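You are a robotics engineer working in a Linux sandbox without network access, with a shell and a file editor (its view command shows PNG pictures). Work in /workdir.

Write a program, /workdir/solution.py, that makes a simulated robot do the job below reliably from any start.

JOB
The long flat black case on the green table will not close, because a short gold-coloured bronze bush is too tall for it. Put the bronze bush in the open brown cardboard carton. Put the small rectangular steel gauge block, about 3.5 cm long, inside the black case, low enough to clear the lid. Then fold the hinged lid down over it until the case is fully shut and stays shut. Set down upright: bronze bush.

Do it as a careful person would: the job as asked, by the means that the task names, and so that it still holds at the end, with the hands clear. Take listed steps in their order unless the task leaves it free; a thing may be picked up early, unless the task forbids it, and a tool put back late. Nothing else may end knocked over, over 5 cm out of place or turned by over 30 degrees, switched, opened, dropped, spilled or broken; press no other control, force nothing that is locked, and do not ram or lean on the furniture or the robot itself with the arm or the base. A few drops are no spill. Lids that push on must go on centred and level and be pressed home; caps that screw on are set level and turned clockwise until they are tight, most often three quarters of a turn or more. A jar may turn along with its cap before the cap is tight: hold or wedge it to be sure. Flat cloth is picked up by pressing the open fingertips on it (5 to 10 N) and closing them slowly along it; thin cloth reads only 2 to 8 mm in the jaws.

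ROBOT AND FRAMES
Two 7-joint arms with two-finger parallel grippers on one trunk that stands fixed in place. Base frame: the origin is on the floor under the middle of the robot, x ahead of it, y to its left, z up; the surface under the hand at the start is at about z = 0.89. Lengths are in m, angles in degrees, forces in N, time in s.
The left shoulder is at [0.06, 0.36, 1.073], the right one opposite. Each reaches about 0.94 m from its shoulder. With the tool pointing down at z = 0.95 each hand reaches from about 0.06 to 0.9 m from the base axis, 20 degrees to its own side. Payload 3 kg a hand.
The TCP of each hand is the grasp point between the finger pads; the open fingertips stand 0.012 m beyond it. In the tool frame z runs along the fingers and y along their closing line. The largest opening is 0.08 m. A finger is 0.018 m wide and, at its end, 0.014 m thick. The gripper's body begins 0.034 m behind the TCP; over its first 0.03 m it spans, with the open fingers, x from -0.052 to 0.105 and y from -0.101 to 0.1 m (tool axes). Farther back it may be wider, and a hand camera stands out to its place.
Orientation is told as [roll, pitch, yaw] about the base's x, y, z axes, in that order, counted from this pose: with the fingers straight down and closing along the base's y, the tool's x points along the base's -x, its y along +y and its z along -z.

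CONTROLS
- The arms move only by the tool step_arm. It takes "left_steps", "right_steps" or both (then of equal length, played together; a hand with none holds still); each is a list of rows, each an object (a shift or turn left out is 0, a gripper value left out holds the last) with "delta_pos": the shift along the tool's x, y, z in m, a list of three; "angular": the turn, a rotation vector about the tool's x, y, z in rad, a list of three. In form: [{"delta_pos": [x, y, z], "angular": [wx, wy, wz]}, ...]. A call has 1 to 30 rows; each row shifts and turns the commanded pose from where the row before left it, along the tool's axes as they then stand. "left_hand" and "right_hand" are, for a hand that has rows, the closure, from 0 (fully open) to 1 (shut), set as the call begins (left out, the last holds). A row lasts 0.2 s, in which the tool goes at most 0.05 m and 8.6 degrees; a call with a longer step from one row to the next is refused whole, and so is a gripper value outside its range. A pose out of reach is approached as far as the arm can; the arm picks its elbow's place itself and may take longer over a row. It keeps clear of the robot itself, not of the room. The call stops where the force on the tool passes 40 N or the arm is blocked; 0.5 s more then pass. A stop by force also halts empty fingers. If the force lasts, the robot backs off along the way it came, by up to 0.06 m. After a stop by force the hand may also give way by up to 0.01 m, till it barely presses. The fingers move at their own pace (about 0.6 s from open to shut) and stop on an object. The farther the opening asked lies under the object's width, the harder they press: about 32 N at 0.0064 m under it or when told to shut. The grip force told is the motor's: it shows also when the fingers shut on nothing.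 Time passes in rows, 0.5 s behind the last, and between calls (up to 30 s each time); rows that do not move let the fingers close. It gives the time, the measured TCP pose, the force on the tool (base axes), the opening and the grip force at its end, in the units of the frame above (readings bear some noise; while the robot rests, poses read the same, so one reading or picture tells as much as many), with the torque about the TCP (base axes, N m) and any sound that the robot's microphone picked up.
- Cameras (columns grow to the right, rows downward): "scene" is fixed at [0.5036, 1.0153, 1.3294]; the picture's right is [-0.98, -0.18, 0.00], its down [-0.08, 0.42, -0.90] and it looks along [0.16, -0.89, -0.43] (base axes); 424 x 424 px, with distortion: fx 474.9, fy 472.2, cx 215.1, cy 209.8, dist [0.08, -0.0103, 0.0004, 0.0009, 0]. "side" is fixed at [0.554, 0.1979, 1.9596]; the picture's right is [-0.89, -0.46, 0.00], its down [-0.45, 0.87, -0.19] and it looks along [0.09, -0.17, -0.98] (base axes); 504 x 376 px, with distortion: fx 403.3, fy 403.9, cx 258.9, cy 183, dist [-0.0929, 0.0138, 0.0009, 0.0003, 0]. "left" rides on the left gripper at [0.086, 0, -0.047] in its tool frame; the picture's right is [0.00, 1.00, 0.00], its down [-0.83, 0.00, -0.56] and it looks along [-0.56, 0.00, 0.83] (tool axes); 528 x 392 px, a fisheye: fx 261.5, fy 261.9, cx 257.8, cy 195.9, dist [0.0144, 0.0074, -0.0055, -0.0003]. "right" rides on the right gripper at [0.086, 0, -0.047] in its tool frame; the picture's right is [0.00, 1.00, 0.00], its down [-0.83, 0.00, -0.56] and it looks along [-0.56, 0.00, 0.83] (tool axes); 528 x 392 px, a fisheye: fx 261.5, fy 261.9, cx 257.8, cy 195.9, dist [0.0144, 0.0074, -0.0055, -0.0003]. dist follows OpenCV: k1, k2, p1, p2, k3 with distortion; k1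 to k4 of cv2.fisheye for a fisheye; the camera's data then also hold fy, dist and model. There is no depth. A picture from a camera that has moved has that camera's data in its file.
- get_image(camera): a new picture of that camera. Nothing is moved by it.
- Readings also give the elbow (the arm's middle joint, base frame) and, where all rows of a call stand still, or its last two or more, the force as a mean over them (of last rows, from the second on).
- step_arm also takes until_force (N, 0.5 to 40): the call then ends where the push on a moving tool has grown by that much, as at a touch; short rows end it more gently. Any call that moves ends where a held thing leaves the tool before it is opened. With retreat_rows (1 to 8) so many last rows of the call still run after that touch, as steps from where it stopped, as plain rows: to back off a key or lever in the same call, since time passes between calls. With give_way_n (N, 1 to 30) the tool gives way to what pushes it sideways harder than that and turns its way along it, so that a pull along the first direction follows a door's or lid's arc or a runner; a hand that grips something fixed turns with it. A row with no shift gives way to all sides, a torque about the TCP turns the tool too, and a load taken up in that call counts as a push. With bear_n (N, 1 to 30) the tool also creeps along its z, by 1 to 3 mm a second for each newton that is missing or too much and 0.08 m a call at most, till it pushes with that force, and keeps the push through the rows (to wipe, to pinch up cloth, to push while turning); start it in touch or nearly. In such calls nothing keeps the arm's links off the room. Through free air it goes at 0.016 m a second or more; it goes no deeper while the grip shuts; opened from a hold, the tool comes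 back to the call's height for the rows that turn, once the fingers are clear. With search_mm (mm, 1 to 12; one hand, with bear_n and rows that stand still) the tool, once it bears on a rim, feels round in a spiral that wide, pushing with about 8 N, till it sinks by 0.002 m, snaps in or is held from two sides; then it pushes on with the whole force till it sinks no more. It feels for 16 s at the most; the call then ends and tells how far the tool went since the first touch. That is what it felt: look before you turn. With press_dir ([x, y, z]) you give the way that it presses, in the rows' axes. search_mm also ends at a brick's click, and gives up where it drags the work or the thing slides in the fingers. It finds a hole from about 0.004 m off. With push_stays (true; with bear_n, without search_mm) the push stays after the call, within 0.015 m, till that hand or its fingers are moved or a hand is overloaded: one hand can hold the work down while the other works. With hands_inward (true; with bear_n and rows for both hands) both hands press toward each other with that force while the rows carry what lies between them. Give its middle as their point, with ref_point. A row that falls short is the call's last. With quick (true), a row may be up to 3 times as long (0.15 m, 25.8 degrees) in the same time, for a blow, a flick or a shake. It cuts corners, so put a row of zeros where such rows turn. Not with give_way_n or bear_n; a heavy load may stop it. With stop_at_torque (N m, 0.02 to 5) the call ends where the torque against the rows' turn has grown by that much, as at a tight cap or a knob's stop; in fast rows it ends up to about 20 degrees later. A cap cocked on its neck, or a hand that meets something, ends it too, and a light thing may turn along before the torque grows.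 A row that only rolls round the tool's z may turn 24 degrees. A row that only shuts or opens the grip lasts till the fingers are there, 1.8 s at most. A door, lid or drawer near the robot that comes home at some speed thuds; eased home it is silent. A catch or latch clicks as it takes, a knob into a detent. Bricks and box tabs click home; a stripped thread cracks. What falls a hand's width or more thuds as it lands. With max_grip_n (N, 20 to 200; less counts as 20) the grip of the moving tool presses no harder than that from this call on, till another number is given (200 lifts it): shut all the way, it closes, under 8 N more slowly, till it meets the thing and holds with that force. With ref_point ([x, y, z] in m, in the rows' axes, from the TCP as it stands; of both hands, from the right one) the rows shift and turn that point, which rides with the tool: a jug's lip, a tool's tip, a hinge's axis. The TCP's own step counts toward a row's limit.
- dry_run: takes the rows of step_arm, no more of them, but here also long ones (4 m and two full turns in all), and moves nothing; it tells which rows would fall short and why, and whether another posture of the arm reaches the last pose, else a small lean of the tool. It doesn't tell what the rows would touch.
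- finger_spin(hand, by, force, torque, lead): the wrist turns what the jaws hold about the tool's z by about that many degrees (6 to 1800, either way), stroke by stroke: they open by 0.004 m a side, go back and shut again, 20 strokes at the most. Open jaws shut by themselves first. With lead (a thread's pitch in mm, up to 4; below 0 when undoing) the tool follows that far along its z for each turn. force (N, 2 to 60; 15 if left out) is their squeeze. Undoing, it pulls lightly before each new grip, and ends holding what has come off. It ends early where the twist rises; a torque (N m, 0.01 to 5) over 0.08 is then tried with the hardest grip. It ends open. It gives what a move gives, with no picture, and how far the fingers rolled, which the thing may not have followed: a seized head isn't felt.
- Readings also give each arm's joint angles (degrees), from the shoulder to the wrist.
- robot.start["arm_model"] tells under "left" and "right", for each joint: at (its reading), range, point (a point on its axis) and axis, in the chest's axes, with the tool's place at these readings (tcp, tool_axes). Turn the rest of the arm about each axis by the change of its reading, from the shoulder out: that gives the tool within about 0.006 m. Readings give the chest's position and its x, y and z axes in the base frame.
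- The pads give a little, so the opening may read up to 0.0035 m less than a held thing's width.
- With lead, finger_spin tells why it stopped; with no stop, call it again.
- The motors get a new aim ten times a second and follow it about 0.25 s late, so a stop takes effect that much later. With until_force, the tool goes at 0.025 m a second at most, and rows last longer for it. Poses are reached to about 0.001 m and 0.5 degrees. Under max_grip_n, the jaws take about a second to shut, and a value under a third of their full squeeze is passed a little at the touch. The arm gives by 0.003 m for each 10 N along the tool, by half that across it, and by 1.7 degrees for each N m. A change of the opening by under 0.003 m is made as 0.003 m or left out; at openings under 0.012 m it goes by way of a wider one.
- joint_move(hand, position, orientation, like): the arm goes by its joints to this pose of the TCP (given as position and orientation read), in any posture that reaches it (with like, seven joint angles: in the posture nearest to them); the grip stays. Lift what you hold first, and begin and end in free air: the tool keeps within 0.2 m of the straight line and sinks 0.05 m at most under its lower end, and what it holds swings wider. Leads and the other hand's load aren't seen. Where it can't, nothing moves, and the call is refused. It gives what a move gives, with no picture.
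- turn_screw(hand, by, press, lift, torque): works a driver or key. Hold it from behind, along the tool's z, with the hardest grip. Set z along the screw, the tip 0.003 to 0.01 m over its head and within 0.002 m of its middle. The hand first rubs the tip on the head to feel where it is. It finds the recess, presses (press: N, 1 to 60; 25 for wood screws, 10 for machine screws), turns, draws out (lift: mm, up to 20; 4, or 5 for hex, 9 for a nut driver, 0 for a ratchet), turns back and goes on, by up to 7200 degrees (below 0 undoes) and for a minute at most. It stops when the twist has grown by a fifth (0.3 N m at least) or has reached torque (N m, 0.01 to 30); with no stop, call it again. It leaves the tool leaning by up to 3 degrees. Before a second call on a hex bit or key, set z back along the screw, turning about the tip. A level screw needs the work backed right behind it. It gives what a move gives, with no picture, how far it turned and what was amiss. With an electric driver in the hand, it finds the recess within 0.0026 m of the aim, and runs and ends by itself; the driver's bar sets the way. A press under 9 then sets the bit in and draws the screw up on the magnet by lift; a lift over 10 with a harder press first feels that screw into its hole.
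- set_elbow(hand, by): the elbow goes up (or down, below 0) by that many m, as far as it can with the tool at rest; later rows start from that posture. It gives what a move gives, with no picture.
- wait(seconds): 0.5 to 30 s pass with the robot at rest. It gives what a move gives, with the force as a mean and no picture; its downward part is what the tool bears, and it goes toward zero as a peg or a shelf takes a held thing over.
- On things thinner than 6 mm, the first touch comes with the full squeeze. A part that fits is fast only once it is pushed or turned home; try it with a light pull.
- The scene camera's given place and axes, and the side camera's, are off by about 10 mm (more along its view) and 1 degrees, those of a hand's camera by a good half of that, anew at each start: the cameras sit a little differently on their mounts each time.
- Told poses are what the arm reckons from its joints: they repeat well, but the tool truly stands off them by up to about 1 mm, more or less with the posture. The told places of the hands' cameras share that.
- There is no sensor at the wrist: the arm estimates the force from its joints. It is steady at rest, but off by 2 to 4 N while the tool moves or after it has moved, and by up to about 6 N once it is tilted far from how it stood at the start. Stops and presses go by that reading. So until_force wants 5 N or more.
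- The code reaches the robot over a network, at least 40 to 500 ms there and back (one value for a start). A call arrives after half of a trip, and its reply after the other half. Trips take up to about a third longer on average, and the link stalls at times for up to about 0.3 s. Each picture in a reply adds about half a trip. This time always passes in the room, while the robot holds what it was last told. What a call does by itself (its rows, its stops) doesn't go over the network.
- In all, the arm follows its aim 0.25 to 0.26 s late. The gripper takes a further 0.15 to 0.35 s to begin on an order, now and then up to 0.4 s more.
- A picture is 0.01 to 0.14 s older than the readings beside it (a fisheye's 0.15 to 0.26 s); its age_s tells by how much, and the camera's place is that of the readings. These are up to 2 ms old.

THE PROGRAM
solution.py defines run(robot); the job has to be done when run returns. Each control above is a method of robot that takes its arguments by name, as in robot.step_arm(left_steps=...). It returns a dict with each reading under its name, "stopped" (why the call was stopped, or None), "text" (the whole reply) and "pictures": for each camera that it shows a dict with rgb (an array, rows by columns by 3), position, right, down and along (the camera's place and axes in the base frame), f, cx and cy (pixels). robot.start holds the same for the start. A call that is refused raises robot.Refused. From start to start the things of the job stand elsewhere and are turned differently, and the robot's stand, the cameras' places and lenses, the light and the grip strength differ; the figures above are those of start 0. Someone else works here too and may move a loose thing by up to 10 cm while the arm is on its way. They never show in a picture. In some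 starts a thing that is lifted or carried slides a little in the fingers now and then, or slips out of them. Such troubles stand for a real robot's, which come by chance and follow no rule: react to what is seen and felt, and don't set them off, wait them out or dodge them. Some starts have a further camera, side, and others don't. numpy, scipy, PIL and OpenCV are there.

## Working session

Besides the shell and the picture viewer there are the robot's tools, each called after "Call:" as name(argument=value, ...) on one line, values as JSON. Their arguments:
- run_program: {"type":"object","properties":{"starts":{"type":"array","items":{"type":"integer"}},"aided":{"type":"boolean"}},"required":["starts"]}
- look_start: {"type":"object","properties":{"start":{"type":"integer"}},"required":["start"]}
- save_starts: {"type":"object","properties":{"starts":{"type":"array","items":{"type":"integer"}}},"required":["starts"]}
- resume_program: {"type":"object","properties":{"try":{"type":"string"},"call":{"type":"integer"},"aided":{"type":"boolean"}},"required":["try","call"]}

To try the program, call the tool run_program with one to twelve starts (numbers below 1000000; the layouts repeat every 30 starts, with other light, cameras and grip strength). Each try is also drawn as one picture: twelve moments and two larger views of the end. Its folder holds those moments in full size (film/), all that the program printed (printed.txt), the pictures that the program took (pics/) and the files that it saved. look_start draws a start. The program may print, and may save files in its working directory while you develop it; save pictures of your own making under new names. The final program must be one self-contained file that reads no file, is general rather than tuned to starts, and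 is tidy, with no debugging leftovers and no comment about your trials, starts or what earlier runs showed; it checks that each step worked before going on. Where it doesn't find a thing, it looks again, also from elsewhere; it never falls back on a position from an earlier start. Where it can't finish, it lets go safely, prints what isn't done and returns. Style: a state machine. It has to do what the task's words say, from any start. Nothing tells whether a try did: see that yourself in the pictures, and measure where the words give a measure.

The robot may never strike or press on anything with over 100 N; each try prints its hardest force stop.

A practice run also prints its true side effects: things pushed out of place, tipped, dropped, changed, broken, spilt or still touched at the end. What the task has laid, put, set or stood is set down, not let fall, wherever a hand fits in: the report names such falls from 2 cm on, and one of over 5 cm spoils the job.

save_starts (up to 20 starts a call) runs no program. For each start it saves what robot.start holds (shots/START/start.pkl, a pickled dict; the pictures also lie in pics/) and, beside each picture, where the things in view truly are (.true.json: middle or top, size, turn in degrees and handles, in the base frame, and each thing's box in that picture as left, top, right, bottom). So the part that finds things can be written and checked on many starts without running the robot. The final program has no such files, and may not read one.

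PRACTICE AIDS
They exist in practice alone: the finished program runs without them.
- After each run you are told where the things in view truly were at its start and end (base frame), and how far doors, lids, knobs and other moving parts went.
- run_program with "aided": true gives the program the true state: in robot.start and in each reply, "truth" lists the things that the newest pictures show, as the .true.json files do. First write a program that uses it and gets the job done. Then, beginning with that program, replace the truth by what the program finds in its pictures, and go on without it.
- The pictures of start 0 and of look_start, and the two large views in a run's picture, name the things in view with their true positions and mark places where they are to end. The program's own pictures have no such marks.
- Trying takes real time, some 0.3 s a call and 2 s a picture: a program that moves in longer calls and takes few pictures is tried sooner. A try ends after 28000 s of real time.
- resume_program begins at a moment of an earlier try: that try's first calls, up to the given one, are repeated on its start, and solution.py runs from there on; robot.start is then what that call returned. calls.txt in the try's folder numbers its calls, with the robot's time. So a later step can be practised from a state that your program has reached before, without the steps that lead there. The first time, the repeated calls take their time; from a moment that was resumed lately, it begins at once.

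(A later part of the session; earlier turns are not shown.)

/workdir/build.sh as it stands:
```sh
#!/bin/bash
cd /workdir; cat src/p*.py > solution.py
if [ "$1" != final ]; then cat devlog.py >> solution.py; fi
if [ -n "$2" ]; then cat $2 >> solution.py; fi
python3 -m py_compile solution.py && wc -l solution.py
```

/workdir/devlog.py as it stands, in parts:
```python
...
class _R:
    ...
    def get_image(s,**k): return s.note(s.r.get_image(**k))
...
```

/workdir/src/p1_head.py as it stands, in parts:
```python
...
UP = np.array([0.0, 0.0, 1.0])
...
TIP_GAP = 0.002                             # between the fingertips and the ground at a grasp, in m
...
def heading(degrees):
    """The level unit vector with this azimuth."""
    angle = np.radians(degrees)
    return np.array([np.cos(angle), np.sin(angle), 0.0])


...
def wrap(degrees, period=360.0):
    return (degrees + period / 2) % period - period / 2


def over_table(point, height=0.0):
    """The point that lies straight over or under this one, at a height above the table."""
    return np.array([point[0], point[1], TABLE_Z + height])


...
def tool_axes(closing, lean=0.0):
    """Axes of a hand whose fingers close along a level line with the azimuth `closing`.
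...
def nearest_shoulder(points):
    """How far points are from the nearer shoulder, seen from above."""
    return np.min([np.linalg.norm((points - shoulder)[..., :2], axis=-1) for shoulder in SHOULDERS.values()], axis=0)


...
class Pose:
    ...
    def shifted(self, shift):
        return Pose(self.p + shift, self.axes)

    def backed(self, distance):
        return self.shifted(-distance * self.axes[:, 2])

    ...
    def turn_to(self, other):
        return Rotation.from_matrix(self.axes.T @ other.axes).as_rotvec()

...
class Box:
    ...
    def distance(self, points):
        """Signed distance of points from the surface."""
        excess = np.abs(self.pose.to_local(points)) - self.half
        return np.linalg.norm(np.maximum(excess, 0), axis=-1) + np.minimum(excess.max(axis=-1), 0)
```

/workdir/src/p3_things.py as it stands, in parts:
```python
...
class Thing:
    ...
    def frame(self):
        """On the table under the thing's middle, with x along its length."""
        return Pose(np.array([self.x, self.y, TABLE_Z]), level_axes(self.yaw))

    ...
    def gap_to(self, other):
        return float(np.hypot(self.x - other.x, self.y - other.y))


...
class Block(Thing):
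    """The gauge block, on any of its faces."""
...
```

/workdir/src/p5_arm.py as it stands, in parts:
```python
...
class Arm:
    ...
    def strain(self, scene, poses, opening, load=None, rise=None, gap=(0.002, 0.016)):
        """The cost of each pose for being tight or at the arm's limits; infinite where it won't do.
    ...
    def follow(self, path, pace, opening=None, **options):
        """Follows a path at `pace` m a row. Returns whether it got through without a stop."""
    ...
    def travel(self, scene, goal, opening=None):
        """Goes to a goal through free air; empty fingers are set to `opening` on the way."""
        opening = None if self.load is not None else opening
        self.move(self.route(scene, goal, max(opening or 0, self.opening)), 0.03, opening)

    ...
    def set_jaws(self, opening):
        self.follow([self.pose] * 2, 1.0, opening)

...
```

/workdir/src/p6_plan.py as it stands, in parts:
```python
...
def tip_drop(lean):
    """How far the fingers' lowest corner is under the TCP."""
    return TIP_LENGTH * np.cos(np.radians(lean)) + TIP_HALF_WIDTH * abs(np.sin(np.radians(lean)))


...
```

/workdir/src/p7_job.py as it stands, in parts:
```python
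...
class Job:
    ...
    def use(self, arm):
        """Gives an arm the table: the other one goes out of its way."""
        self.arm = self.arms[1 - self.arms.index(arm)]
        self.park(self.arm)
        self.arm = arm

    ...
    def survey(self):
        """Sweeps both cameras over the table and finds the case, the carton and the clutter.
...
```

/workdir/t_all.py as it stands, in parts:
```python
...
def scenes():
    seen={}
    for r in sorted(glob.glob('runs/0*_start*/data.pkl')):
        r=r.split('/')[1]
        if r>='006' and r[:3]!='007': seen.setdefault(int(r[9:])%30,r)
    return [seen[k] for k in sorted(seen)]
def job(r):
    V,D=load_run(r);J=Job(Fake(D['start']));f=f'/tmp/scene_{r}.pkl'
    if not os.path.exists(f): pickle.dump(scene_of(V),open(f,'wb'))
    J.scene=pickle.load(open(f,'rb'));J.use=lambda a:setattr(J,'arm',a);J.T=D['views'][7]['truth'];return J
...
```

```bash
cd /workdir && cat t_all.py | head -40; python3 - <<'EOF'
from t_all import *
for r in scenes():
    J=job(r);t=J.T['gauge block'];p=np.array(t['centre']);S=J.scene
    print(int(r[9:])%30,p[:2],t['yaw'],'sh %.2f'%nearest_shoulder(p),'room %.3f'%min(b.distance(p) for b in S.boxes))
EOF
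```

```text
from t_plan import *
import multiprocessing as mp,io,contextlib,os
def scenes():
    seen={}
    for r in sorted(glob.glob('runs/0*_start*/data.pkl')):
        r=r.split('/')[1]
        if r>='006' and r[:3]!='007': seen.setdefault(int(r[9:])%30,r)
    return [seen[k] for k in sorted(seen)]
def job(r):
    V,D=load_run(r);J=Job(Fake(D['start']));f=f'/tmp/scene_{r}.pkl'
    if not os.path.exists(f): pickle.dump(scene_of(V),open(f,'wb'))
    J.scene=pickle.load(open(f,'rb'));J.use=lambda a:setattr(J,'arm',a);J.T=D['views'][7]['truth'];return J
def plan(J,b):
    J.part=b
    try:
        with contextlib.redirect_stdout(io.StringIO()): st=J.plan()
    except Setback: st=State.END
    return st
def work(r):
    J=job(r);J.step=1;t=J.T['gauge block'];b=Block(*t['centre'][:2],t['yaw']+90);out=''
    st=plan(J,b)
    if st.name in('GRASP','SWING_LID'):
        S=J.wanted;c,a,g=J.planner.transfer(S,b,J.spots(S,J.direct),J.direct)
        out='%s lid %.0f direct %d cost %.1f lean %.0f skew %.0f w %.0f'%(a.side,J.wanted.case.lid,J.direct,c,g.lean,wrap(azimuth(g.pose.axes[:,1])-b.yaw-90*(g.widths[0]<0.02),180),g.widths[0]*1e3+5)
        drop=g.pose.backed(0.04).p
    elif st.name=='TURN_CARTON':
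        S=J.wanted;c,a,g=J.planner.transfer(S,b,J.spots(S,J.direct),J.direct);out='TURN %.3f cost %.1f direct %d'%(S.carton.gap_to(J.scene.carton)*2,c,J.direct);drop=b.frame.p
    else: out=st.name;drop=b.frame.p
    rng=np.random.default_rng(1);bad=[]
    for k in range(int(sys.argv[1])):
        while True:
            p=drop+rng.normal(0,0.02,3);q=Block(p[0],p[1],rng.uniform(0,180),height=rng.choice(BLOCK_SIZE,p=(.15,.3,.55)))
            if J.scene.on_open_table(q.solids()[0]*(1,1,0)+TABLE_Z*UP,0.0).all(): break
        if plan(J,q).name not in('GRASP','SWING_LID'): bad.append((round(q.x,3),round(q.y,3),round(q.yaw),q.height))
    print(r,int(r[9:])%30,t['centre'][:2],out,'| bad',len(bad),flush=True)
    return r,bad
if __name__=='__main__':
    pickle.dump(mp.Pool().map(work,scenes(),1),open('/tmp/bad.pkl','wb'))
0 [0.909 0.204] -111.0 sh 0.86 room 0.038
1 [ 0.734 -0.161] -43.0 sh 0.70 room 0.037
2 [0.787 0.173] 106.0 sh 0.75 room 0.082
3 [0.902 0.113] 27.0 sh 0.88 room 0.040
4 [0.912 0.213] -157.0 sh 0.86 room 0.068
5 [0.833 0.116] 20.0 sh 0.81 room 0.091
6 [0.859 0.21 ] -91.0 sh 0.81 room 0.070
7 [ 0.784 -0.153] -172.0 sh 0.75 room 0.031
8 [0.885 0.271] 65.0 sh 0.83 room 0.046
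9 [0.864 0.148] -90.0 sh 0.83 room 0.064
10 [0.835 0.081] -98.0 sh 0.82 room 0.088
11 [ 0.632 -0.492] -151.0 sh 0.59 room 0.110
12 [0.924 0.032] -160.0 sh 0.92 room 0.041
13 [0.794 0.037] -55.0 sh 0.80 room 0.047
14 [0.714 0.044] -129.0 sh 0.73 room 0.058
15 [0.868 0.131] 159.0 sh 0.84 room 0.061
16 [ 0.898 -0.171] 115.0 sh 0.86 room 0.064
17 [0.719 0.208] -95.0 sh 0.68 room 0.055
18 [0.899 0.025] -140.0 sh 0.90 room 0.041
19 [0.807 0.216] -4.0 sh 0.76 room 0.116
20 [0.822 0.111] 39.0 sh 0.80 room 0.101
21 [0.907 0.147] 177.0 sh 0.87 room 0.039
22 [ 0.71  -0.018] 80.0 sh 0.73 room 0.047
23 [0.662 0.073] 98.0 sh 0.67 room 0.040
24 [0.708 0.027] 8.0 sh 0.73 room 0.043
25 [ 0.756 -0.249] 90.0 sh 0.70 room 0.028
26 [0.869 0.185] 107.0 sh 0.83 room 0.062
27 [0.769 0.081] -54.0 sh 0.76 room 0.042
28 [0.852 0.159] 109.0 sh 0.82 room 0.120
29 [0.76  0.067] 3.0 sh 0.76 room 0.079
```

```bash
cd /workdir && cat > exp9.py <<'EOF'

def run(robot):
    J=Job(robot);J.survey();a=J.arms[1];J.use(a);S=J.scene
    rng=np.random.default_rng(0)
    def blk():
        for cam in ('left','scene','right'):
            t=[t for t in robot.get_image(camera=cam)['truth'] if t['name']=='gauge block']
            if t:
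                t=t[0];c=t.get('now',t['centre']);return Block(c[0],c[1],t['yaw']+90,height=0.014 if c[2]>0.8955 else 0.009)
    def pose(b,skew,flip,ahead,side):
        c=b.yaw+skew+flip
        return Pose(over_table(b.frame.p,TIP_GAP+tip_drop(-47))-ahead*heading(c+90)+side*heading(c),tool_axes(c,-47))
    b=blk();home=b.frame.p;there=False;R={}
    for k in range(132):
        m='ABC'[k%3]
        if k%3==0: skew,ahead,side=rng.choice([21,21,28]),rng.choice([0.005,0.006,0.007]),rng.choice([-0.002,-0.001,0.001,0.002])
        opts=[pose(b,s*skew,f,ahead,side) for s in(1,-1) for f in(0,180)]
        cost=a.strain(S,opts,0.058,rise=0.0)+np.array([np.linalg.norm(a.pose.turn_to(o)) for o in opts])*3*there
        g=opts[int(np.argmin(cost))]
        if not np.isfinite(cost.min()): print('no pose',b);break
        if there and np.linalg.norm(a.pose.turn_to(g))<0.2: a.follow([g,g],0.004,0.058)
        else:
            if there: a.follow([a.pose.backed(0.055)],0.02,0.058)
            a.travel(S,g.backed(0.055),0.058);a.follow([g,g],0.02)
        if m=='B': a.set_jaws(0.039)
        if m=='C': a.set_jaws(0.034)
        a.set_jaws(0.0);w=a.opening;ok=w>0.03
        if ok and np.linalg.norm(b.frame.p-home)>0.015:
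            a.follow([a.pose.shifted(0.005*UP),a.pose.shifted(0.005*UP+home-b.frame.p),a.pose.shifted(home-b.frame.p)]*1,0.005)
        a.set_jaws(0.058);there=True
        if not ok: a.follow([a.pose.backed(0.055)],0.02);there=False
        n=blk()
        R.setdefault((m,int(skew)),[]).append(ok)
        if not ok: print(k,m,skew,ahead,side,'h',b.height,'w',w,'moved %.3f'%n.gap_to(b),'turn %.0f'%wrap(n.yaw-b.yaw,180))
        b=n
    for key in sorted(R): print(key,sum(R[key]),'of',len(R[key]))
    print('height',b.height)
EOF
./build.sh final exp9.py
```

```text
2010 solution.py
```

Call:
run_program(starts=[19,49,79], aided=true)

```text
start 19: the program ran to its end; ended at 53 s after 15 calls; force stops 0; side effects: none; picture: runs/040_start19/film.png
truly, at the start (base frame, m): bronze bush middle [0.659, -0.015, 0.906], turned 90.0 degrees; parts carton top [0.6, 0.298, 0.893], turned 77.0 degrees; gauge block middle [0.807, 0.216, 0.897], turned -4.0 degrees; gauge case top [0.659, -0.015, 0.894], turned 93.0 degrees; gauge case lid middle [0.664, -0.084, 0.955], turned to 105.0 degrees (shut 0.0, open 105.0); red clipboard clip middle [0.573, -0.132, 0.901], turned to -0.0 degrees (shut 0.0, open 28.0); red clipboard middle [0.559, -0.263, 0.896], turned 84.0 degrees; job list sheet middle [0.559, -0.275, 0.893], its own corners [[0.441, -0.4, 0.893], [0.65, -0.42, 0.893], [0.677, -0.151, 0.893], [0.468, -0.131, 0.893]], 100% lying open; marker pen middle [0.583, 0.199, 0.902], turned 100.0 degrees; open parts carton middle [0.6, 0.298, 0.92], turned 77.0 degrees; black gauge case middle [0.659, -0.015, 0.899], turned 93.0 degrees
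truly, at the end (base frame, m): bronze bush middle [0.659, -0.015, 0.906], turned 90.0 degrees; parts carton top [0.6, 0.298, 0.893], turned 77.0 degrees; gauge block middle [0.807, 0.216, 0.897], turned -4.0 degrees; gauge case top [0.659, -0.015, 0.894], turned 93.0 degrees; gauge case lid middle [0.664, -0.084, 0.955], turned to 105.0 degrees (shut 0.0, open 105.0); marker pen middle [0.583, 0.199, 0.902], turned 100.0 degrees; open parts carton middle [0.6, 0.298, 0.92], turned 77.0 degrees; black gauge case middle [0.659, -0.015, 0.899], turned 93.0 degrees; red clipboard clip middle [0.573, -0.132, 0.901], turned to -0.0 degrees (shut 0.0, open 28.0); stores slip middle [0.859, -0.048, 0.89], its own corners [[0.912, -0.096, 0.89], [0.896, 0.013, 0.89], [0.807, 0.0, 0.89], [0.823, -0.109, 0.89]], 100% lying open
truly, parts that move: gauge case lid turns from 0 (shut) to 105 (open) degrees: 105 at the start, 105 to 105 on the way, 105 at the end; red clipboard clip turns from 0 (shut) to 28 (open) degrees: -0 at the start, -0 to -0 on the way, -0 at the end
no pose Block(x=0.807, y=0.216, yaw=86.0, floor=0.89, height=0.014)
height 0.014

start 49: the program ran to its end; ended at 49 s after 15 calls; force stops 0; side effects: none; picture: runs/040_start49/film.png
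truly, at the start (base frame, m): bronze bush middle [0.659, -0.015, 0.906], turned 90.0 degrees; parts carton top [0.6, 0.298, 0.893], turned 77.0 degrees; gauge block middle [0.807, 0.216, 0.897], turned -4.0 degrees; gauge case top [0.659, -0.015, 0.894], turned 93.0 degrees; gauge case lid middle [0.664, -0.084, 0.955], turned to 105.0 degrees (shut 0.0, open 105.0); marker pen middle [0.583, 0.2, 0.902], turned 100.0 degrees; open parts carton middle [0.6, 0.298, 0.92], turned 77.0 degrees; red clipboard clip middle [0.573, -0.132, 0.901], turned to -0.0 degrees (shut 0.0, open 28.0); red clipboard middle [0.559, -0.262, 0.896], turned 84.0 degrees; job list sheet middle [0.559, -0.275, 0.893], its own corners [[0.441, -0.399, 0.893], [0.65, -0.42, 0.893], [0.677, -0.151, 0.893], [0.468, -0.131, 0.893]], 100% lying open; black gauge case middle [0.659, -0.015, 0.899], turned 93.0 degrees; packing list sheet middle [0.861, -0.291, 0.89], its own corners [[0.943, -0.135, 0.89], [0.73, -0.173, 0.891], [0.778, -0.447, 0.89], [0.991, -0.41, 0.89]], 100% lying open; stores slip middle [0.859, -0.048, 0.89], its own corners [[0.912, -0.096, 0.89], [0.896, 0.013, 0.89], [0.807, 0.001, 0.89], [0.823, -0.108, 0.89]], 100% lying open
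truly, at the end (base frame, m): bronze bush middle [0.659, -0.015, 0.906], turned 90.0 degrees; parts carton top [0.6, 0.298, 0.893], turned 77.0 degrees; gauge block middle [0.807, 0.216, 0.897], turned -4.0 degrees; gauge case top [0.659, -0.015, 0.894], turned 93.0 degrees; gauge case lid middle [0.664, -0.084, 0.955], turned to 105.0 degrees (shut 0.0, open 105.0); marker pen middle [0.583, 0.2, 0.902], turned 100.0 degrees; open parts carton middle [0.6, 0.298, 0.92], turned 77.0 degrees; black gauge case middle [0.659, -0.015, 0.899], turned 93.0 degrees; stores slip middle [0.859, -0.048, 0.89], its own corners [[0.912, -0.096, 0.89], [0.896, 0.013, 0.89], [0.807, 0.001, 0.89], [0.823, -0.108, 0.89]], 100% lying open; red clipboard clip middle [0.573, -0.132, 0.901], turned to -0.0 degrees (shut 0.0, open 28.0)
truly, parts that move: gauge case lid turns from 0 (shut) to 105 (open) degrees: 105 at the start, 105 to 105 on the way, 105 at the end; red clipboard clip turns from 0 (shut) to 28 (open) degrees: -0 at the start, -0 to -0 on the way, -0 at the end
no pose Block(x=0.807, y=0.216, yaw=86.0, floor=0.89, height=0.014)
height 0.014

start 79: the program ran to its end; ended at 48 s after 15 calls; force stops 0; side effects: none; picture: runs/040_start79/film.png
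truly, at the start (base frame, m): bronze bush middle [0.659, -0.015, 0.906], turned 90.0 degrees; parts carton top [0.6, 0.298, 0.893], turned 77.0 degrees; gauge block middle [0.807, 0.216, 0.897], turned -4.0 degrees; gauge case top [0.659, -0.015, 0.894], turned 93.0 degrees; gauge case lid middle [0.664, -0.084, 0.955], turned to 105.0 degrees (shut 0.0, open 105.0); red clipboard middle [0.559, -0.262, 0.896], turned 84.0 degrees; open parts carton middle [0.6, 0.298, 0.92], turned 77.0 degrees; job list sheet middle [0.559, -0.275, 0.893], its own corners [[0.441, -0.399, 0.893], [0.65, -0.42, 0.893], [0.677, -0.151, 0.893], [0.468, -0.131, 0.893]], 100% lying open; marker pen middle [0.583, 0.2, 0.902], turned 100.0 degrees; red clipboard clip middle [0.573, -0.132, 0.901], turned to -0.0 degrees (shut 0.0, open 28.0); black gauge case middle [0.659, -0.015, 0.899], turned 93.0 degrees; packing list sheet middle [0.861, -0.291, 0.89], its own corners [[0.943, -0.135, 0.89], [0.73, -0.173, 0.891], [0.778, -0.447, 0.89], [0.991, -0.41, 0.89]], 100% lying open; stores slip middle [0.859, -0.048, 0.89], its own corners [[0.912, -0.096, 0.89], [0.896, 0.013, 0.89], [0.807, 0.001, 0.89], [0.823, -0.108, 0.89]], 100% lying open
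truly, at the end (base frame, m): bronze bush middle [0.659, -0.015, 0.906], turned 90.0 degrees; parts carton top [0.6, 0.298, 0.893], turned 77.0 degrees; gauge block middle [0.807, 0.216, 0.897], turned -4.0 degrees; gauge case top [0.659, -0.015, 0.894], turned 93.0 degrees; gauge case lid middle [0.664, -0.084, 0.955], turned to 105.0 degrees (shut 0.0, open 105.0); open parts carton middle [0.6, 0.298, 0.92], turned 77.0 degrees; marker pen middle [0.583, 0.2, 0.902], turned 100.0 degrees; black gauge case middle [0.659, -0.015, 0.899], turned 93.0 degrees; stores slip middle [0.859, -0.048, 0.89], its own corners [[0.912, -0.096, 0.89], [0.896, 0.013, 0.89], [0.807, 0.001, 0.89], [0.823, -0.108, 0.89]], 100% lying open; red clipboard clip middle [0.573, -0.132, 0.901], turned to -0.0 degrees (shut 0.0, open 28.0)
truly, parts that move: gauge case lid turns from 0 (shut) to 105 (open) degrees: 105 at the start, 105 to 105 on the way, 105 at the end; red clipboard clip turns from 0 (shut) to 28 (open) degrees: -0 at the start, -0 to -0 on the way, -0 at the end
no pose Block(x=0.807, y=0.216, yaw=86.0, floor=0.89, height=0.014)
height 0.014
```

```bash
cd /workdir && ./build.sh >/dev/null && python3 - <<'EOF'
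from t_all import *
def pose(b,skew,flip,ahead,side):
    c=b.yaw+skew+flip
    return Pose(over_table(b.frame.p,TIP_GAP+tip_drop(-47))-ahead*heading(c+90)+side*heading(c),tool_axes(c,-47))
for r in scenes():
    J=job(r);t=J.T['gauge block'];S=J.scene;a=J.arms[1];rng=np.random.default_rng(0);ok=0
    for k in range(20):
        b=Block(*(np.array(t['centre'][:2])+rng.normal(0,0.015,2)*(k>0)),t['yaw']+90+(k>0)*rng.uniform(0,180))
        opts=[pose(b,s*21,f,0.006,0) for s in(1,-1) for f in(0,180)]
        f=np.isfinite(a.strain(S,opts,0.058,rise=0.0)).any();ok+=f
        if k==0: first=f
    if ok>9: print(int(r[9:])%30,t['centre'][:2],first,ok)
EOF
```

```text
2 [0.787, 0.173] False 13
3 [0.902, 0.113] True 12
9 [0.864, 0.148] False 10
10 [0.835, 0.081] False 14
15 [0.868, 0.131] True 13
17 [0.719, 0.208] True 11
19 [0.807, 0.216] False 10
20 [0.822, 0.111] True 18
22 [0.71, -0.018] True 18
23 [0.662, 0.073] True 19
28 [0.852, 0.159] True 19
29 [0.76, 0.067] True 18
```

```bash
cd /workdir && ./build.sh final exp9.py
```

```text
2010 solution.py
```

Call:
run_program(starts=[20,28,29,23], aided=true)

```text
start 20: the program ran to its end; ended at 105 s after 37 calls; force stops 0; side effects: none; picture: runs/041_start20/film.png
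truly, at the start (base frame, m): bronze bush middle [0.659, -0.065, 0.906], turned 90.0 degrees; parts carton top [0.6, 0.42, 0.893], turned -49.0 degrees; gauge block middle [0.822, 0.111, 0.897], turned 39.0 degrees; gauge case top [0.659, -0.065, 0.894], turned 93.0 degrees; gauge case lid middle [0.664, -0.134, 0.955], turned to 105.0 degrees (shut 0.0, open 105.0); job list sheet middle [0.559, -0.325, 0.893], its own corners [[0.441, -0.45, 0.893], [0.65, -0.47, 0.893], [0.677, -0.201, 0.893], [0.468, -0.181, 0.893]], 100% lying open; red clipboard middle [0.559, -0.313, 0.896], turned 84.0 degrees; red clipboard clip middle [0.573, -0.182, 0.901], turned to -0.0 degrees (shut 0.0, open 28.0); black gauge case middle [0.659, -0.065, 0.899], turned 93.0 degrees; packing list sheet middle [0.86, -0.342, 0.89], its own corners [[0.943, -0.185, 0.89], [0.73, -0.223, 0.891], [0.778, -0.498, 0.89], [0.991, -0.46, 0.89]], 100% lying open; open parts carton middle [0.6, 0.42, 0.92], turned -49.0 degrees
truly, at the end (base frame, m): bronze bush middle [0.659, -0.065, 0.906], turned 90.0 degrees; parts carton top [0.6, 0.42, 0.893], turned -49.0 degrees; gauge block middle [0.837, 0.111, 0.897], turned -93.0 degrees; gauge case top [0.659, -0.065, 0.894], turned 93.0 degrees; gauge case lid middle [0.664, -0.134, 0.955], turned to 105.0 degrees (shut 0.0, open 105.0); stores slip middle [0.859, -0.098, 0.89], its own corners [[0.912, -0.146, 0.89], [0.896, -0.037, 0.89], [0.807, -0.05, 0.89], [0.823, -0.159, 0.89]], 100% lying open; black gauge case middle [0.659, -0.065, 0.899], turned 93.0 degrees; drawing sheet middle [1.085, 0.12, 0.975], its own corners [[1.198, 0.255, 0.966], [0.982, 0.262, 0.962], [0.972, -0.016, 0.976], [1.188, -0.023, 0.977]], 100% lying open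; water bottle middle [1.051, -0.121, 0.991], turned 90.0 degrees; chrome wrench middle [1.099, 0.307, 0.959], turned -180.0 degrees; foam tray insert middle [1.17, 0.108, 0.965], turned 89.0 degrees; chrome wrench middle [1.099, 0.346, 0.959], turned 180.0 degrees; open parts carton middle [0.6, 0.42, 0.92], turned -49.0 degrees; lid middle [1.051, -0.121, 1.09], turned 90.0 degrees; red clipboard clip middle [0.573, -0.182, 0.901], turned to -0.0 degrees (shut 0.0, open 28.0); chrome wrench middle [1.099, 0.385, 0.959], turned 180.0 degrees
truly, parts that move: gauge case lid turns from 0 (shut) to 105 (open) degrees: 105 at the start, 105 to 105 on the way, 105 at the end; red clipboard clip turns from 0 (shut) to 28 (open) degrees: -0 at the start, -0 to -0 on the way, -0 at the end
0 A 28 0.006 0.001 h 0.014 w 0.0 moved 0.093 turn -6
1 B 28 0.006 0.001 h 0.014 w 0.0082 moved 0.014 turn -64
no pose Block(x=0.837, y=0.111, yaw=-3.0, floor=0.89, height=0.014)
('A', 28) 0 of 1
('B', 28) 0 of 1
('C', 28) 1 of 1
height 0.014

start 28: the program ran to its end; ended at 50 s after 15 calls; force stops 0; side effects: none; picture: runs/041_start28/film.png
truly, at the start (base frame, m): bronze bush middle [0.709, -0.065, 0.906], turned 90.0 degrees; parts carton top [0.694, 0.466, 0.893], turned -100.0 degrees; gauge block middle [0.852, 0.159, 0.897], turned 109.0 degrees; gauge case top [0.709, -0.065, 0.894], turned 93.0 degrees; gauge case lid middle [0.714, -0.134, 0.955], turned to 105.0 degrees (shut 0.0, open 105.0); red clipboard clip middle [0.623, -0.182, 0.901], turned to -0.0 degrees (shut 0.0, open 28.0); red clipboard middle [0.609, -0.313, 0.896], turned 84.0 degrees; job list sheet middle [0.609, -0.325, 0.893], its own corners [[0.491, -0.45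, 0.893], [0.7, -0.47, 0.893], [0.727, -0.201, 0.893], [0.518, -0.181, 0.893]], 100% lying open; black gauge case middle [0.709, -0.065, 0.899], turned 93.0 degrees; open parts carton middle [0.694, 0.466, 0.92], turned -100.0 degrees; marker pen middle [0.705, 0.565, 0.902], turned -76.0 degrees
truly, at the end (base frame, m): bronze bush middle [0.709, -0.065, 0.906], turned 90.0 degrees; parts carton top [0.694, 0.466, 0.893], turned -100.0 degrees; gauge block middle [0.852, 0.159, 0.897], turned 109.0 degrees; gauge case top [0.709, -0.065, 0.894], turned 93.0 degrees; gauge case lid middle [0.714, -0.134, 0.955], turned to 105.0 degrees (shut 0.0, open 105.0); open parts carton middle [0.694, 0.466, 0.92], turned -100.0 degrees; black gauge case middle [0.709, -0.065, 0.899], turned 93.0 degrees; marker pen middle [0.705, 0.565, 0.902], turned -76.0 degrees
truly, parts that move: gauge case lid turns from 0 (shut) to 105 (open) degrees: 105 at the start, 105 to 105 on the way, 105 at the end; red clipboard clip turns from 0 (shut) to 28 (open) degrees: -0 at the start, -0 to -0 on the way, -0 at the end
no pose Block(x=0.852, y=0.159, yaw=199.0, floor=0.89, height=0.014)
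height 0.014

start 29: the program ran to its end; ended at 223 s after 106 calls; force stops 0; side effects: none; picture: runs/041_start29/film.png
truly, at the start (base frame, m): bronze bush middle [0.659, -0.065, 0.906], turned 90.0 degrees; parts carton top [0.56, 0.383, 0.893], turned 90.0 degrees; gauge block middle [0.76, 0.067, 0.897], turned 3.0 degrees; gauge case top [0.659, -0.065, 0.894], turned 93.0 degrees; gauge case lid middle [0.664, -0.134, 0.955], turned to 105.0 degrees (shut 0.0, open 105.0); marker pen middle [0.565, 0.283, 0.902], turned 113.0 degrees; open parts carton middle [0.56, 0.383, 0.92], turned 90.0 degrees; red clipboard clip middle [0.573, -0.182, 0.901], turned to -0.0 degrees (shut 0.0, open 28.0); red clipboard middle [0.559, -0.312, 0.896], turned 84.0 degrees; job list sheet middle [0.559, -0.325, 0.893], its own corners [[0.441, -0.449, 0.893], [0.65, -0.47, 0.893], [0.677, -0.201, 0.893], [0.468, -0.181, 0.893]], 100% lying open; black gauge case middle [0.659, -0.065, 0.899], turned 93.0 degrees
truly, at the end (base frame, m): bronze bush middle [0.665, -0.058, 0.906], turned 90.0 degrees; parts carton top [0.564, 0.392, 0.893], turned 90.0 degrees; gauge block middle [0.778, 0.023, 0.897], turned -24.0 degrees; gauge case top [0.666, -0.057, 0.894], turned 93.0 degrees; gauge case lid middle [0.671, -0.126, 0.955], turned to 105.0 degrees (shut 0.0, open 105.0); black gauge case middle [0.666, -0.057, 0.899], turned 93.0 degrees; stores slip middle [0.859, -0.098, 0.89], its own corners [[0.912, -0.146, 0.89], [0.896, -0.037, 0.89], [0.807, -0.049, 0.89], [0.823, -0.158, 0.89]], 100% lying open; marker pen middle [0.569, 0.291, 0.902], turned 113.0 degrees; open parts carton middle [0.564, 0.392, 0.92], turned 90.0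 degrees; drawing sheet middle [1.085, 0.12, 0.975], its own corners [[1.198, 0.255, 0.966], [0.982, 0.262, 0.962], [0.972, -0.015, 0.976], [1.188, -0.023, 0.977]], 100% lying open; red clipboard clip middle [0.573, -0.182, 0.901], turned to -0.0 degrees (shut 0.0, open 28.0); water bottle middle [1.051, -0.12, 0.991], turned 90.0 degrees; chrome wrench middle [1.099, 0.307, 0.959], turned -180.0 degrees; lid middle [1.051, -0.12, 1.09], turned 90.0 degrees; foam tray insert middle [1.17, 0.108, 0.965], turned 89.0 degrees; chrome wrench middle [1.099, 0.346, 0.959], turned -180.0 degrees
truly, parts that move: gauge case lid turns from 0 (shut) to 105 (open) degrees: 105 at the start, 105 to 105 on the way, 105 at the end; red clipboard clip turns from 0 (shut) to 28 (open) degrees: -0 at the start, -0 to -0 on the way, -0 at the end
0 A 28 0.006 0.001 h 0.014 w 0.0084 moved 0.001 turn -63
1 B 28 0.006 0.001 h 0.014 w 0.0077 moved 0.018 turn 62
2 C 28 0.006 0.001 h 0.014 w 0.0077 moved 0.023 turn -61
6 A 21 0.005 -0.002 h 0.014 w 0.0077 moved 0.025 turn 73
9 A 28 0.006 0.002 h 0.014 w 0.0077 moved 0.022 turn 65
10 B 28 0.006 0.002 h 0.014 w 0.0077 moved 0.013 turn 63
11 C 28 0.006 0.002 h 0.014 w 0.0079 moved 0.010 turn -62
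13 B 21 0.006 0.002 h 0.014 w 0.0 moved 0.048 turn 73
no pose Block(x=0.778, y=0.023, yaw=66.0, floor=0.89, height=0.014)
('A', 21) 2 of 3
('A', 28) 0 of 2
('B', 21) 2 of 3
('B', 28) 0 of 2
('C', 21) 2 of 2
('C', 28) 0 of 2
height 0.014

start 23: the program ran to its end; ended at 73 s after 27 calls; force stops 0; side effects: none; picture: runs/041_start23/film.png
truly, at the start (base frame, m): bronze bush middle [0.659, -0.015, 0.906], turned 90.0 degrees; parts carton top [0.78, 0.474, 0.893], turned -82.0 degrees; gauge block middle [0.662, 0.073, 0.897], turned 98.0 degrees; gauge case top [0.659, -0.015, 0.894], turned 93.0 degrees; gauge case lid middle [0.664, -0.084, 0.955], turned to 105.0 degrees (shut 0.0, open 105.0); red clipboard clip middle [0.573, -0.132, 0.901], turned to -0.0 degrees (shut 0.0, open 28.0); red clipboard middle [0.559, -0.263, 0.896], turned 84.0 degrees; job list sheet middle [0.559, -0.275, 0.893], its own corners [[0.441, -0.4, 0.893], [0.65, -0.42, 0.893], [0.677, -0.151, 0.893], [0.468, -0.131, 0.893]], 100% lying open; black gauge case middle [0.659, -0.015, 0.899], turned 93.0 degrees; stores slip middle [0.859, -0.048, 0.89], its own corners [[0.912, -0.096, 0.89], [0.896, 0.013, 0.89], [0.807, 0.0, 0.89], [0.823, -0.109, 0.89]], 100% lying open
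truly, at the end (base frame, m): bronze bush middle [0.659, -0.015, 0.906], turned 90.0 degrees; parts carton top [0.78, 0.474, 0.893], turned -82.0 degrees; gauge block middle [0.657, 0.061, 0.897], turned 161.0 degrees; gauge case top [0.659, -0.015, 0.894], turned 93.0 degrees; gauge case lid middle [0.664, -0.084, 0.955], turned to 105.0 degrees (shut 0.0, open 105.0); black gauge case middle [0.659, -0.015, 0.899], turned 93.0 degrees; stores slip middle [0.859, -0.048, 0.89], its own corners [[0.912, -0.096, 0.89], [0.896, 0.013, 0.89], [0.807, 0.0, 0.89], [0.823, -0.109, 0.89]], 100% lying open; red clipboard clip middle [0.573, -0.132, 0.901], turned to -0.0 degrees (shut 0.0, open 28.0); open parts carton middle [0.78, 0.474, 0.92], turned -82.0 degrees; red clipboard middle [0.559, -0.263, 0.896], turned 84.0 degrees; job list sheet middle [0.559, -0.275, 0.893], its own corners [[0.441, -0.4, 0.893], [0.65, -0.42, 0.893], [0.677, -0.151, 0.893], [0.468, -0.131, 0.893]], 100% lying open; drawing sheet middle [1.085, 0.17, 0.975], its own corners [[1.198, 0.305, 0.966], [0.982, 0.312, 0.962], [0.972, 0.034, 0.976], [1.188, 0.027, 0.977]], 100% lying open; water bottle middle [1.051, -0.071, 0.991], turned 90.0 degrees; lid middle [1.051, -0.071, 1.09], turned 90.0 degrees
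truly, parts that move: gauge case lid turns from 0 (shut) to 105 (open) degrees: 105 at the start, 105 to 105 on the way, 105 at the end; red clipboard clip turns from 0 (shut) to 28 (open) degrees: -0 at the start, -0 to -0 on the way, -0 at the end
1 B 28 0.006 0.001 h 0.014 w 0.0083 moved 0.013 turn 63
no pose Block(x=0.657, y=0.061, yaw=251.0, floor=0.89, height=0.014)
('A', 28) 1 of 1
('B', 28) 0 of 1
height 0.014
```

```bash
cd /workdir && ./build.sh >/dev/null && cat src/p4_scene.py | sed -n 1,232p
```

```text
# ---------------------------------------------------------------- the scene

def mean_over(views, grid, material, in_front=(), z=TABLE_Z):
    """A material's share of each cell, as the mean over the views that show it, and their weight."""
    votes, weights = np.zeros(grid.shape, np.float32), np.zeros(grid.shape, np.float32)
    for view in views:
        seen, share = view.rectify(grid, material(view), z=z)
        seen &= ~grow(view.covered_by(grid, in_front, z) > 0, 1)
        weight = seen * sharpness(view.pose().p, grid.points(z))
        votes += weight * share
        weights += weight
    return votes / (weights + 1e-6), weights


def patches(mask):
    """For each cell of a mask, how many cells its connected patch has."""
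    _, labels, sizes, _ = cv2.connectedComponentsWithStats(mask.astype(np.uint8))
    return mask * sizes[labels, cv2.CC_STAT_AREA]


def find_tray(views, in_front):
    """Finds the tray by its front rim: a long straight edge, dark before it and not green behind it."""
    def shade(view):
        return ramp(view.light, -0.3, -1.3)

    grid = workspace(0.004)
    maps = [mean_over(views, grid, material, in_front, TABLE_Z + TRAY_SIZE[2])[0] for material in (shade, View.green)]
    strips = ((0, -0.012, 0.0, 1.0), (0, 0.0, 0.012, -1.0), (1, -0.16, -0.08, 0.3), (1, 0.0, 0.08, -0.6))
    along = np.linspace(-TRAY_SIZE[0] / 2, TRAY_SIZE[0] / 2, 100)
    samples = [np.array([(x, y, 0) for y in np.linspace(near, far, 7)[1::2] for x in along])
               for _, near, far, _ in strips]

    def agreement(tray):
        cells = (grid.cell(tray.frame.to_base(points)).astype(np.float32)[None] for points in samples)
        return sum(weight * float(cv2.remap(maps[index], cell, None, cv2.INTER_LINEAR).mean())
                   for (index, _, _, weight), cell in zip(strips, cells))

    stencil, guesses = Grid.around((0, 0), 0.36, grid.step), []
    for yaw in range(-170, -9, 2):
        kernels = np.zeros((2, *stencil.shape), np.float32)
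        for (index, _, _, weight), points in zip(strips, samples):
            columns, rows = np.round(stencil.cell(points @ level_axes(yaw).T)).astype(int).T
            np.add.at(kernels[index], (rows, columns), weight / len(points))
        _, score, _, cell = cv2.minMaxLoc(sum(cv2.filter2D(image, -1, kernel, borderType=cv2.BORDER_CONSTANT)
                                              for image, kernel in zip(maps, kernels)))
        guesses.append((Tray(*grid.place(cell)[:2], yaw), score))
    guess = best_of(guesses, -np.inf)
    return best_of([climb(guess, agreement, dict(x=0.008, y=0.008, yaw=1.0), 4)], 0.5)


@dataclass(frozen=True, eq=False)
class Table:
    """A map of the table. All but `top` and `coverage` hold each cell's distance from something."""
    grid: Grid
    top: np.ndarray
    coverage: np.ndarray    # how well the pictures have shown each cell
    room: np.ndarray        # from anything but bare table
    small_things: np.ndarray
    bottles: np.ndarray

    @staticmethod
    def seen_in(views, containers, in_front):
        def flat(view):
            return np.maximum(ramp(view.greenness, 0.45, 0.75), view.paper())

        grid = workspace(0.004)
        green, coverage = mean_over(views, grid, View.green, in_front)
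        bare = without_specks(green > 0.6, 2)
        sizes = patches(bare | grow(grid.fill(containers) > 0, 15))     # the containers may part the table in two
        widest = grid.place(np.argwhere(bare & (sizes == sizes.max()))[:, ::-1])
        top = grid.fill([np.vstack([widest, *containers])]) > 0.5
        known = top & (coverage > 0)

        small_things = known & without_specks(mean_over(views, grid, flat, in_front)[0] < 0.35, 2)
        label, weight = mean_over(views, grid, View.blue, z=TABLE_Z + BOTTLE_LABEL_HEIGHT)
        bottles = grow(without_specks((label > 0.6) & (weight > 0.02), 2), 3)
        taken = without_specks(green < 0.5, 3) | ~known
        return Table(grid, top, coverage, *map(grid.distance_to, (taken, small_things, bottles)))

    def with_part(self, part):
        away = self.grid.distance_to(self.grid.fill(part.solids()) > 0)
        return replace(self, room=np.minimum(self.room, away), small_things=np.minimum(self.small_things, away))

    def gaps(self, distances, height, points):
        """How far points are from the things of one of the maps, which are so high."""
        aside, above = self.grid.read(distances, points, 1.0), points[..., 2] - TABLE_Z - height
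        return np.where(aside > 0, np.hypot(aside, np.maximum(above, 0)), above)


@dataclass(frozen=True, eq=False)
class Floor:
    """A map of the carton's floor."""
    grid: Grid
    room: np.ndarray            # each cell's distance from the walls and from what lies in the carton
    long_things: np.ndarray     # the cells at things that are far longer than a part

    @staticmethod
    def seen_in(views, carton, in_front):
        grid, z = Grid.around(carton.frame.p, 0.21, 0.003), carton.floor + 0.008
        inside = carton.depth_inside(grid.points()) > 0

        def foreign(view):
            seen, greenness, yellowness = view.rectify(grid, view.greenness, view.yellowness, z=z)
            floor = seen & inside & (view.covered_by(grid, in_front, z) == 0)
            if not floor.any():
                return 1 - view.brown()
            return np.maximum(ramp(np.abs(view.greenness - np.median(greenness[floor])), 0.4, 0.7),
                              ramp(np.abs(view.yellowness - np.median(yellowness[floor])), 0.2, 0.4))

        share, weight = mean_over(views, grid, foreign, in_front, z)
        taken = without_specks((share > 0.4) & inside, 1)
        long_things = patches(grow(taken, 4)) * grid.step ** 2 > 0.0035
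        return Floor(grid, grid.distance_to(taken | (weight == 0) | ~inside), long_things)


@dataclass(frozen=True, eq=False)
class Scene:
    case: Case
    carton: Carton
    furniture: tuple = ()       # of boxes
    table: Table = None
    floor: Floor = None

    @staticmethod
    def seen_in(views, case, carton):
        containers = case.solids() + carton.solids()
        tray = find_tray(views, containers)
        scene = Scene(case, carton, tuple(tray.boxes()) if tray else ())
        scene = replace(scene, table=Table.seen_in(views, containers, scene.in_front(None)),
                        floor=Floor.seen_in(views, carton, scene.in_front(carton)))
        block = best_of(scene.search(Block, views), 0.5)
        return replace(scene, table=scene.table.with_part(block)) if block else scene

    @cached_property
    def boxes(self):
        return [*self.case.walls(), self.case.slab(), self.case.tab(), *self.carton.walls(), *self.furniture]

    def with_lid(self, angle):
        return replace(self, case=replace(self.case, lid=angle))

    def with_carton_turned(self):
        """Pairs of a push at one end of the carton and the scene that it would give, where there is room for it."""
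        table, others = self.table, (self.case.body(), self.case.slab(), *self.furniture)
        for push, end, side in itertools.product(CARTON_PUSHES, (-1, 1), (-1, 1)):
            x, y, _ = self.carton.frame.to_base((0, side * push / 2, 0))
            carton = Carton(x, y, self.carton.yaw + end * side * np.degrees(push / CARTON_LEVER / 2))
            points = np.vstack([np.linspace(*pair, 15) for pair in itertools.combinations(carton.solids()[0], 2)])
            points = points[self.carton.body().distance(points) > 0.015]
            gaps = [box.distance(points) for box in others]
            gaps += [table.grid.read(distances, points) for distances in (table.small_things, table.bottles)]
            if np.min(gaps) > 0.005 and table.grid.read(table.top, points, False).all():
                yield push, replace(self, carton=carton)

    def container_of(self, part):
        return next((box for box in (self.case, self.carton) if box.holds(part)), None)

    def in_front(self, container):
        """What may hide a part that lies in this container, or on the table if it is None."""
        boxes = [self.case.slab(), self.case.tab(), *(self.furniture if container is None else ())]
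        for box in (self.case, self.carton):
            boxes += box.walls() if box is container else [box.body()]
        return [box.corners() for box in boxes]

    def on_open_table(self, points, margin):
        """Which points of the table's plane lie on the table, so far from all that stands on it."""
        boxes = [self.case.body(), self.carton.body(), *self.furniture]
        free = np.min([box.distance(points) for box in boxes], axis=0) > margin
        return free & self.table.grid.read(grow(self.table.top, 3), points, False)

    def gaps(self, points, working):
        """How far points of a hand are from the things. Its `working` ones may go down among small things."""
        table = self.table
        tall = np.min([box.distance(points) for box in self.boxes] + [table.gaps(table.bottles, BOTTLE_HEIGHT, points)],
                      axis=0)
        ground = TABLE_Z + SMALL_THING_HEIGHT * (self.carton.depth_inside(points) > 0)
        low = np.minimum(points[..., 2] - ground, table.gaps(table.small_things, SMALL_THING_HEIGHT, points))
        return np.where(working, tall, np.minimum(tall, low))

    def in_sight(self, eyes, point):
        """From which of the eyes nothing hides a point."""
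        lines = np.linspace(point + 0.02 * unit(eyes - point), eyes, 30)
        return self.gaps(lines, True).min(axis=0) > 0.008

    def contradicted_by(self, view):
        """Whether a picture shows bare table, not its dark mirror image, where the case or the carton should be."""
        table = without_specks((view.green() > 0.8) & (view.light > -0.6), 4)
        for box in (self.case, self.carton):
            grid = Grid.around(box.frame.p, 0.33, 0.003)
            seen, green = view.rectify(grid, table)
            bare = seen & (green > 0.5) & (sharpness(view.pose().p, grid.points()) > 0.03)
            for field, step in box.fit_steps.items():
                for change in (-step, step):
                    bare &= view.covered_by(grid, box.changed(field, change).solids()) > 0.99
            if without_specks(bare, 1).sum() * grid.step ** 2 > 0.001:
                return True
        return False

    def may_hold(self, container, kind, points):
        """At which points such a part may lie within reach: in a container, or on the table if that is None."""
        allowed = container.depth_inside(points) > 0.002 if container else self.on_open_table(points, 0.002)
        if kind is Block:       # a piece of a white pen looks like it
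            allowed &= ~self.floor.grid.read(self.floor.long_things, points, False)
        return allowed & (nearest_shoulder(points) < REACH + 0.02)

    def search(self, kind, views, near=None):
        """Fits of a kind of part with their scores, the best first; `near` narrows the search."""
        fits = []
        for container in (self.case, self.carton, None):
            if near is not None:
                grid = Grid.around(near, 0.15, 0.002)
            else:
                grid = Grid.around(container.frame.p, 0.21, 0.002) if container else workspace(0.003)
            allowed = self.may_hold(container, kind, grid.points())
            if not allowed.any():
                continue
            in_front, floor = self.in_front(container), container.floor if container else TABLE_Z
            if kind is Block and near is not None:      # its colour does not stand out on paper
                found = fit_blocks(Block(*near[:2], 0, floor), views, in_front, True, 0.12, 3)
            else:
                guesses = spot_parts(kind(0, 0, 0, floor), views, grid, allowed, in_front, 4 if near is None else 2)
                found = [fit_part(guess, views, in_front) for guess in guesses]
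            fits += [fit for fit in found if grid.read(allowed, fit[0].frame.p, False)]
        return sorted(fits, key=lambda fit: -fit[1])

    def blind_spots(self, count):
        """The places within reach that the pictures of the table have shown least well."""
        table, points = self.table, self.table.grid.points()
        open_table = table.top & self.on_open_table(points, 0.01) & (nearest_shoulder(points) < REACH)
        need = cv2.GaussianBlur(open_table * ramp(table.coverage, 1.5, 0.0), (0, 0), 8) * open_table
        return [table.grid.place(cell) for cell in peaks(need, count, int(0.15 / table.grid.step), 0.02)]
```

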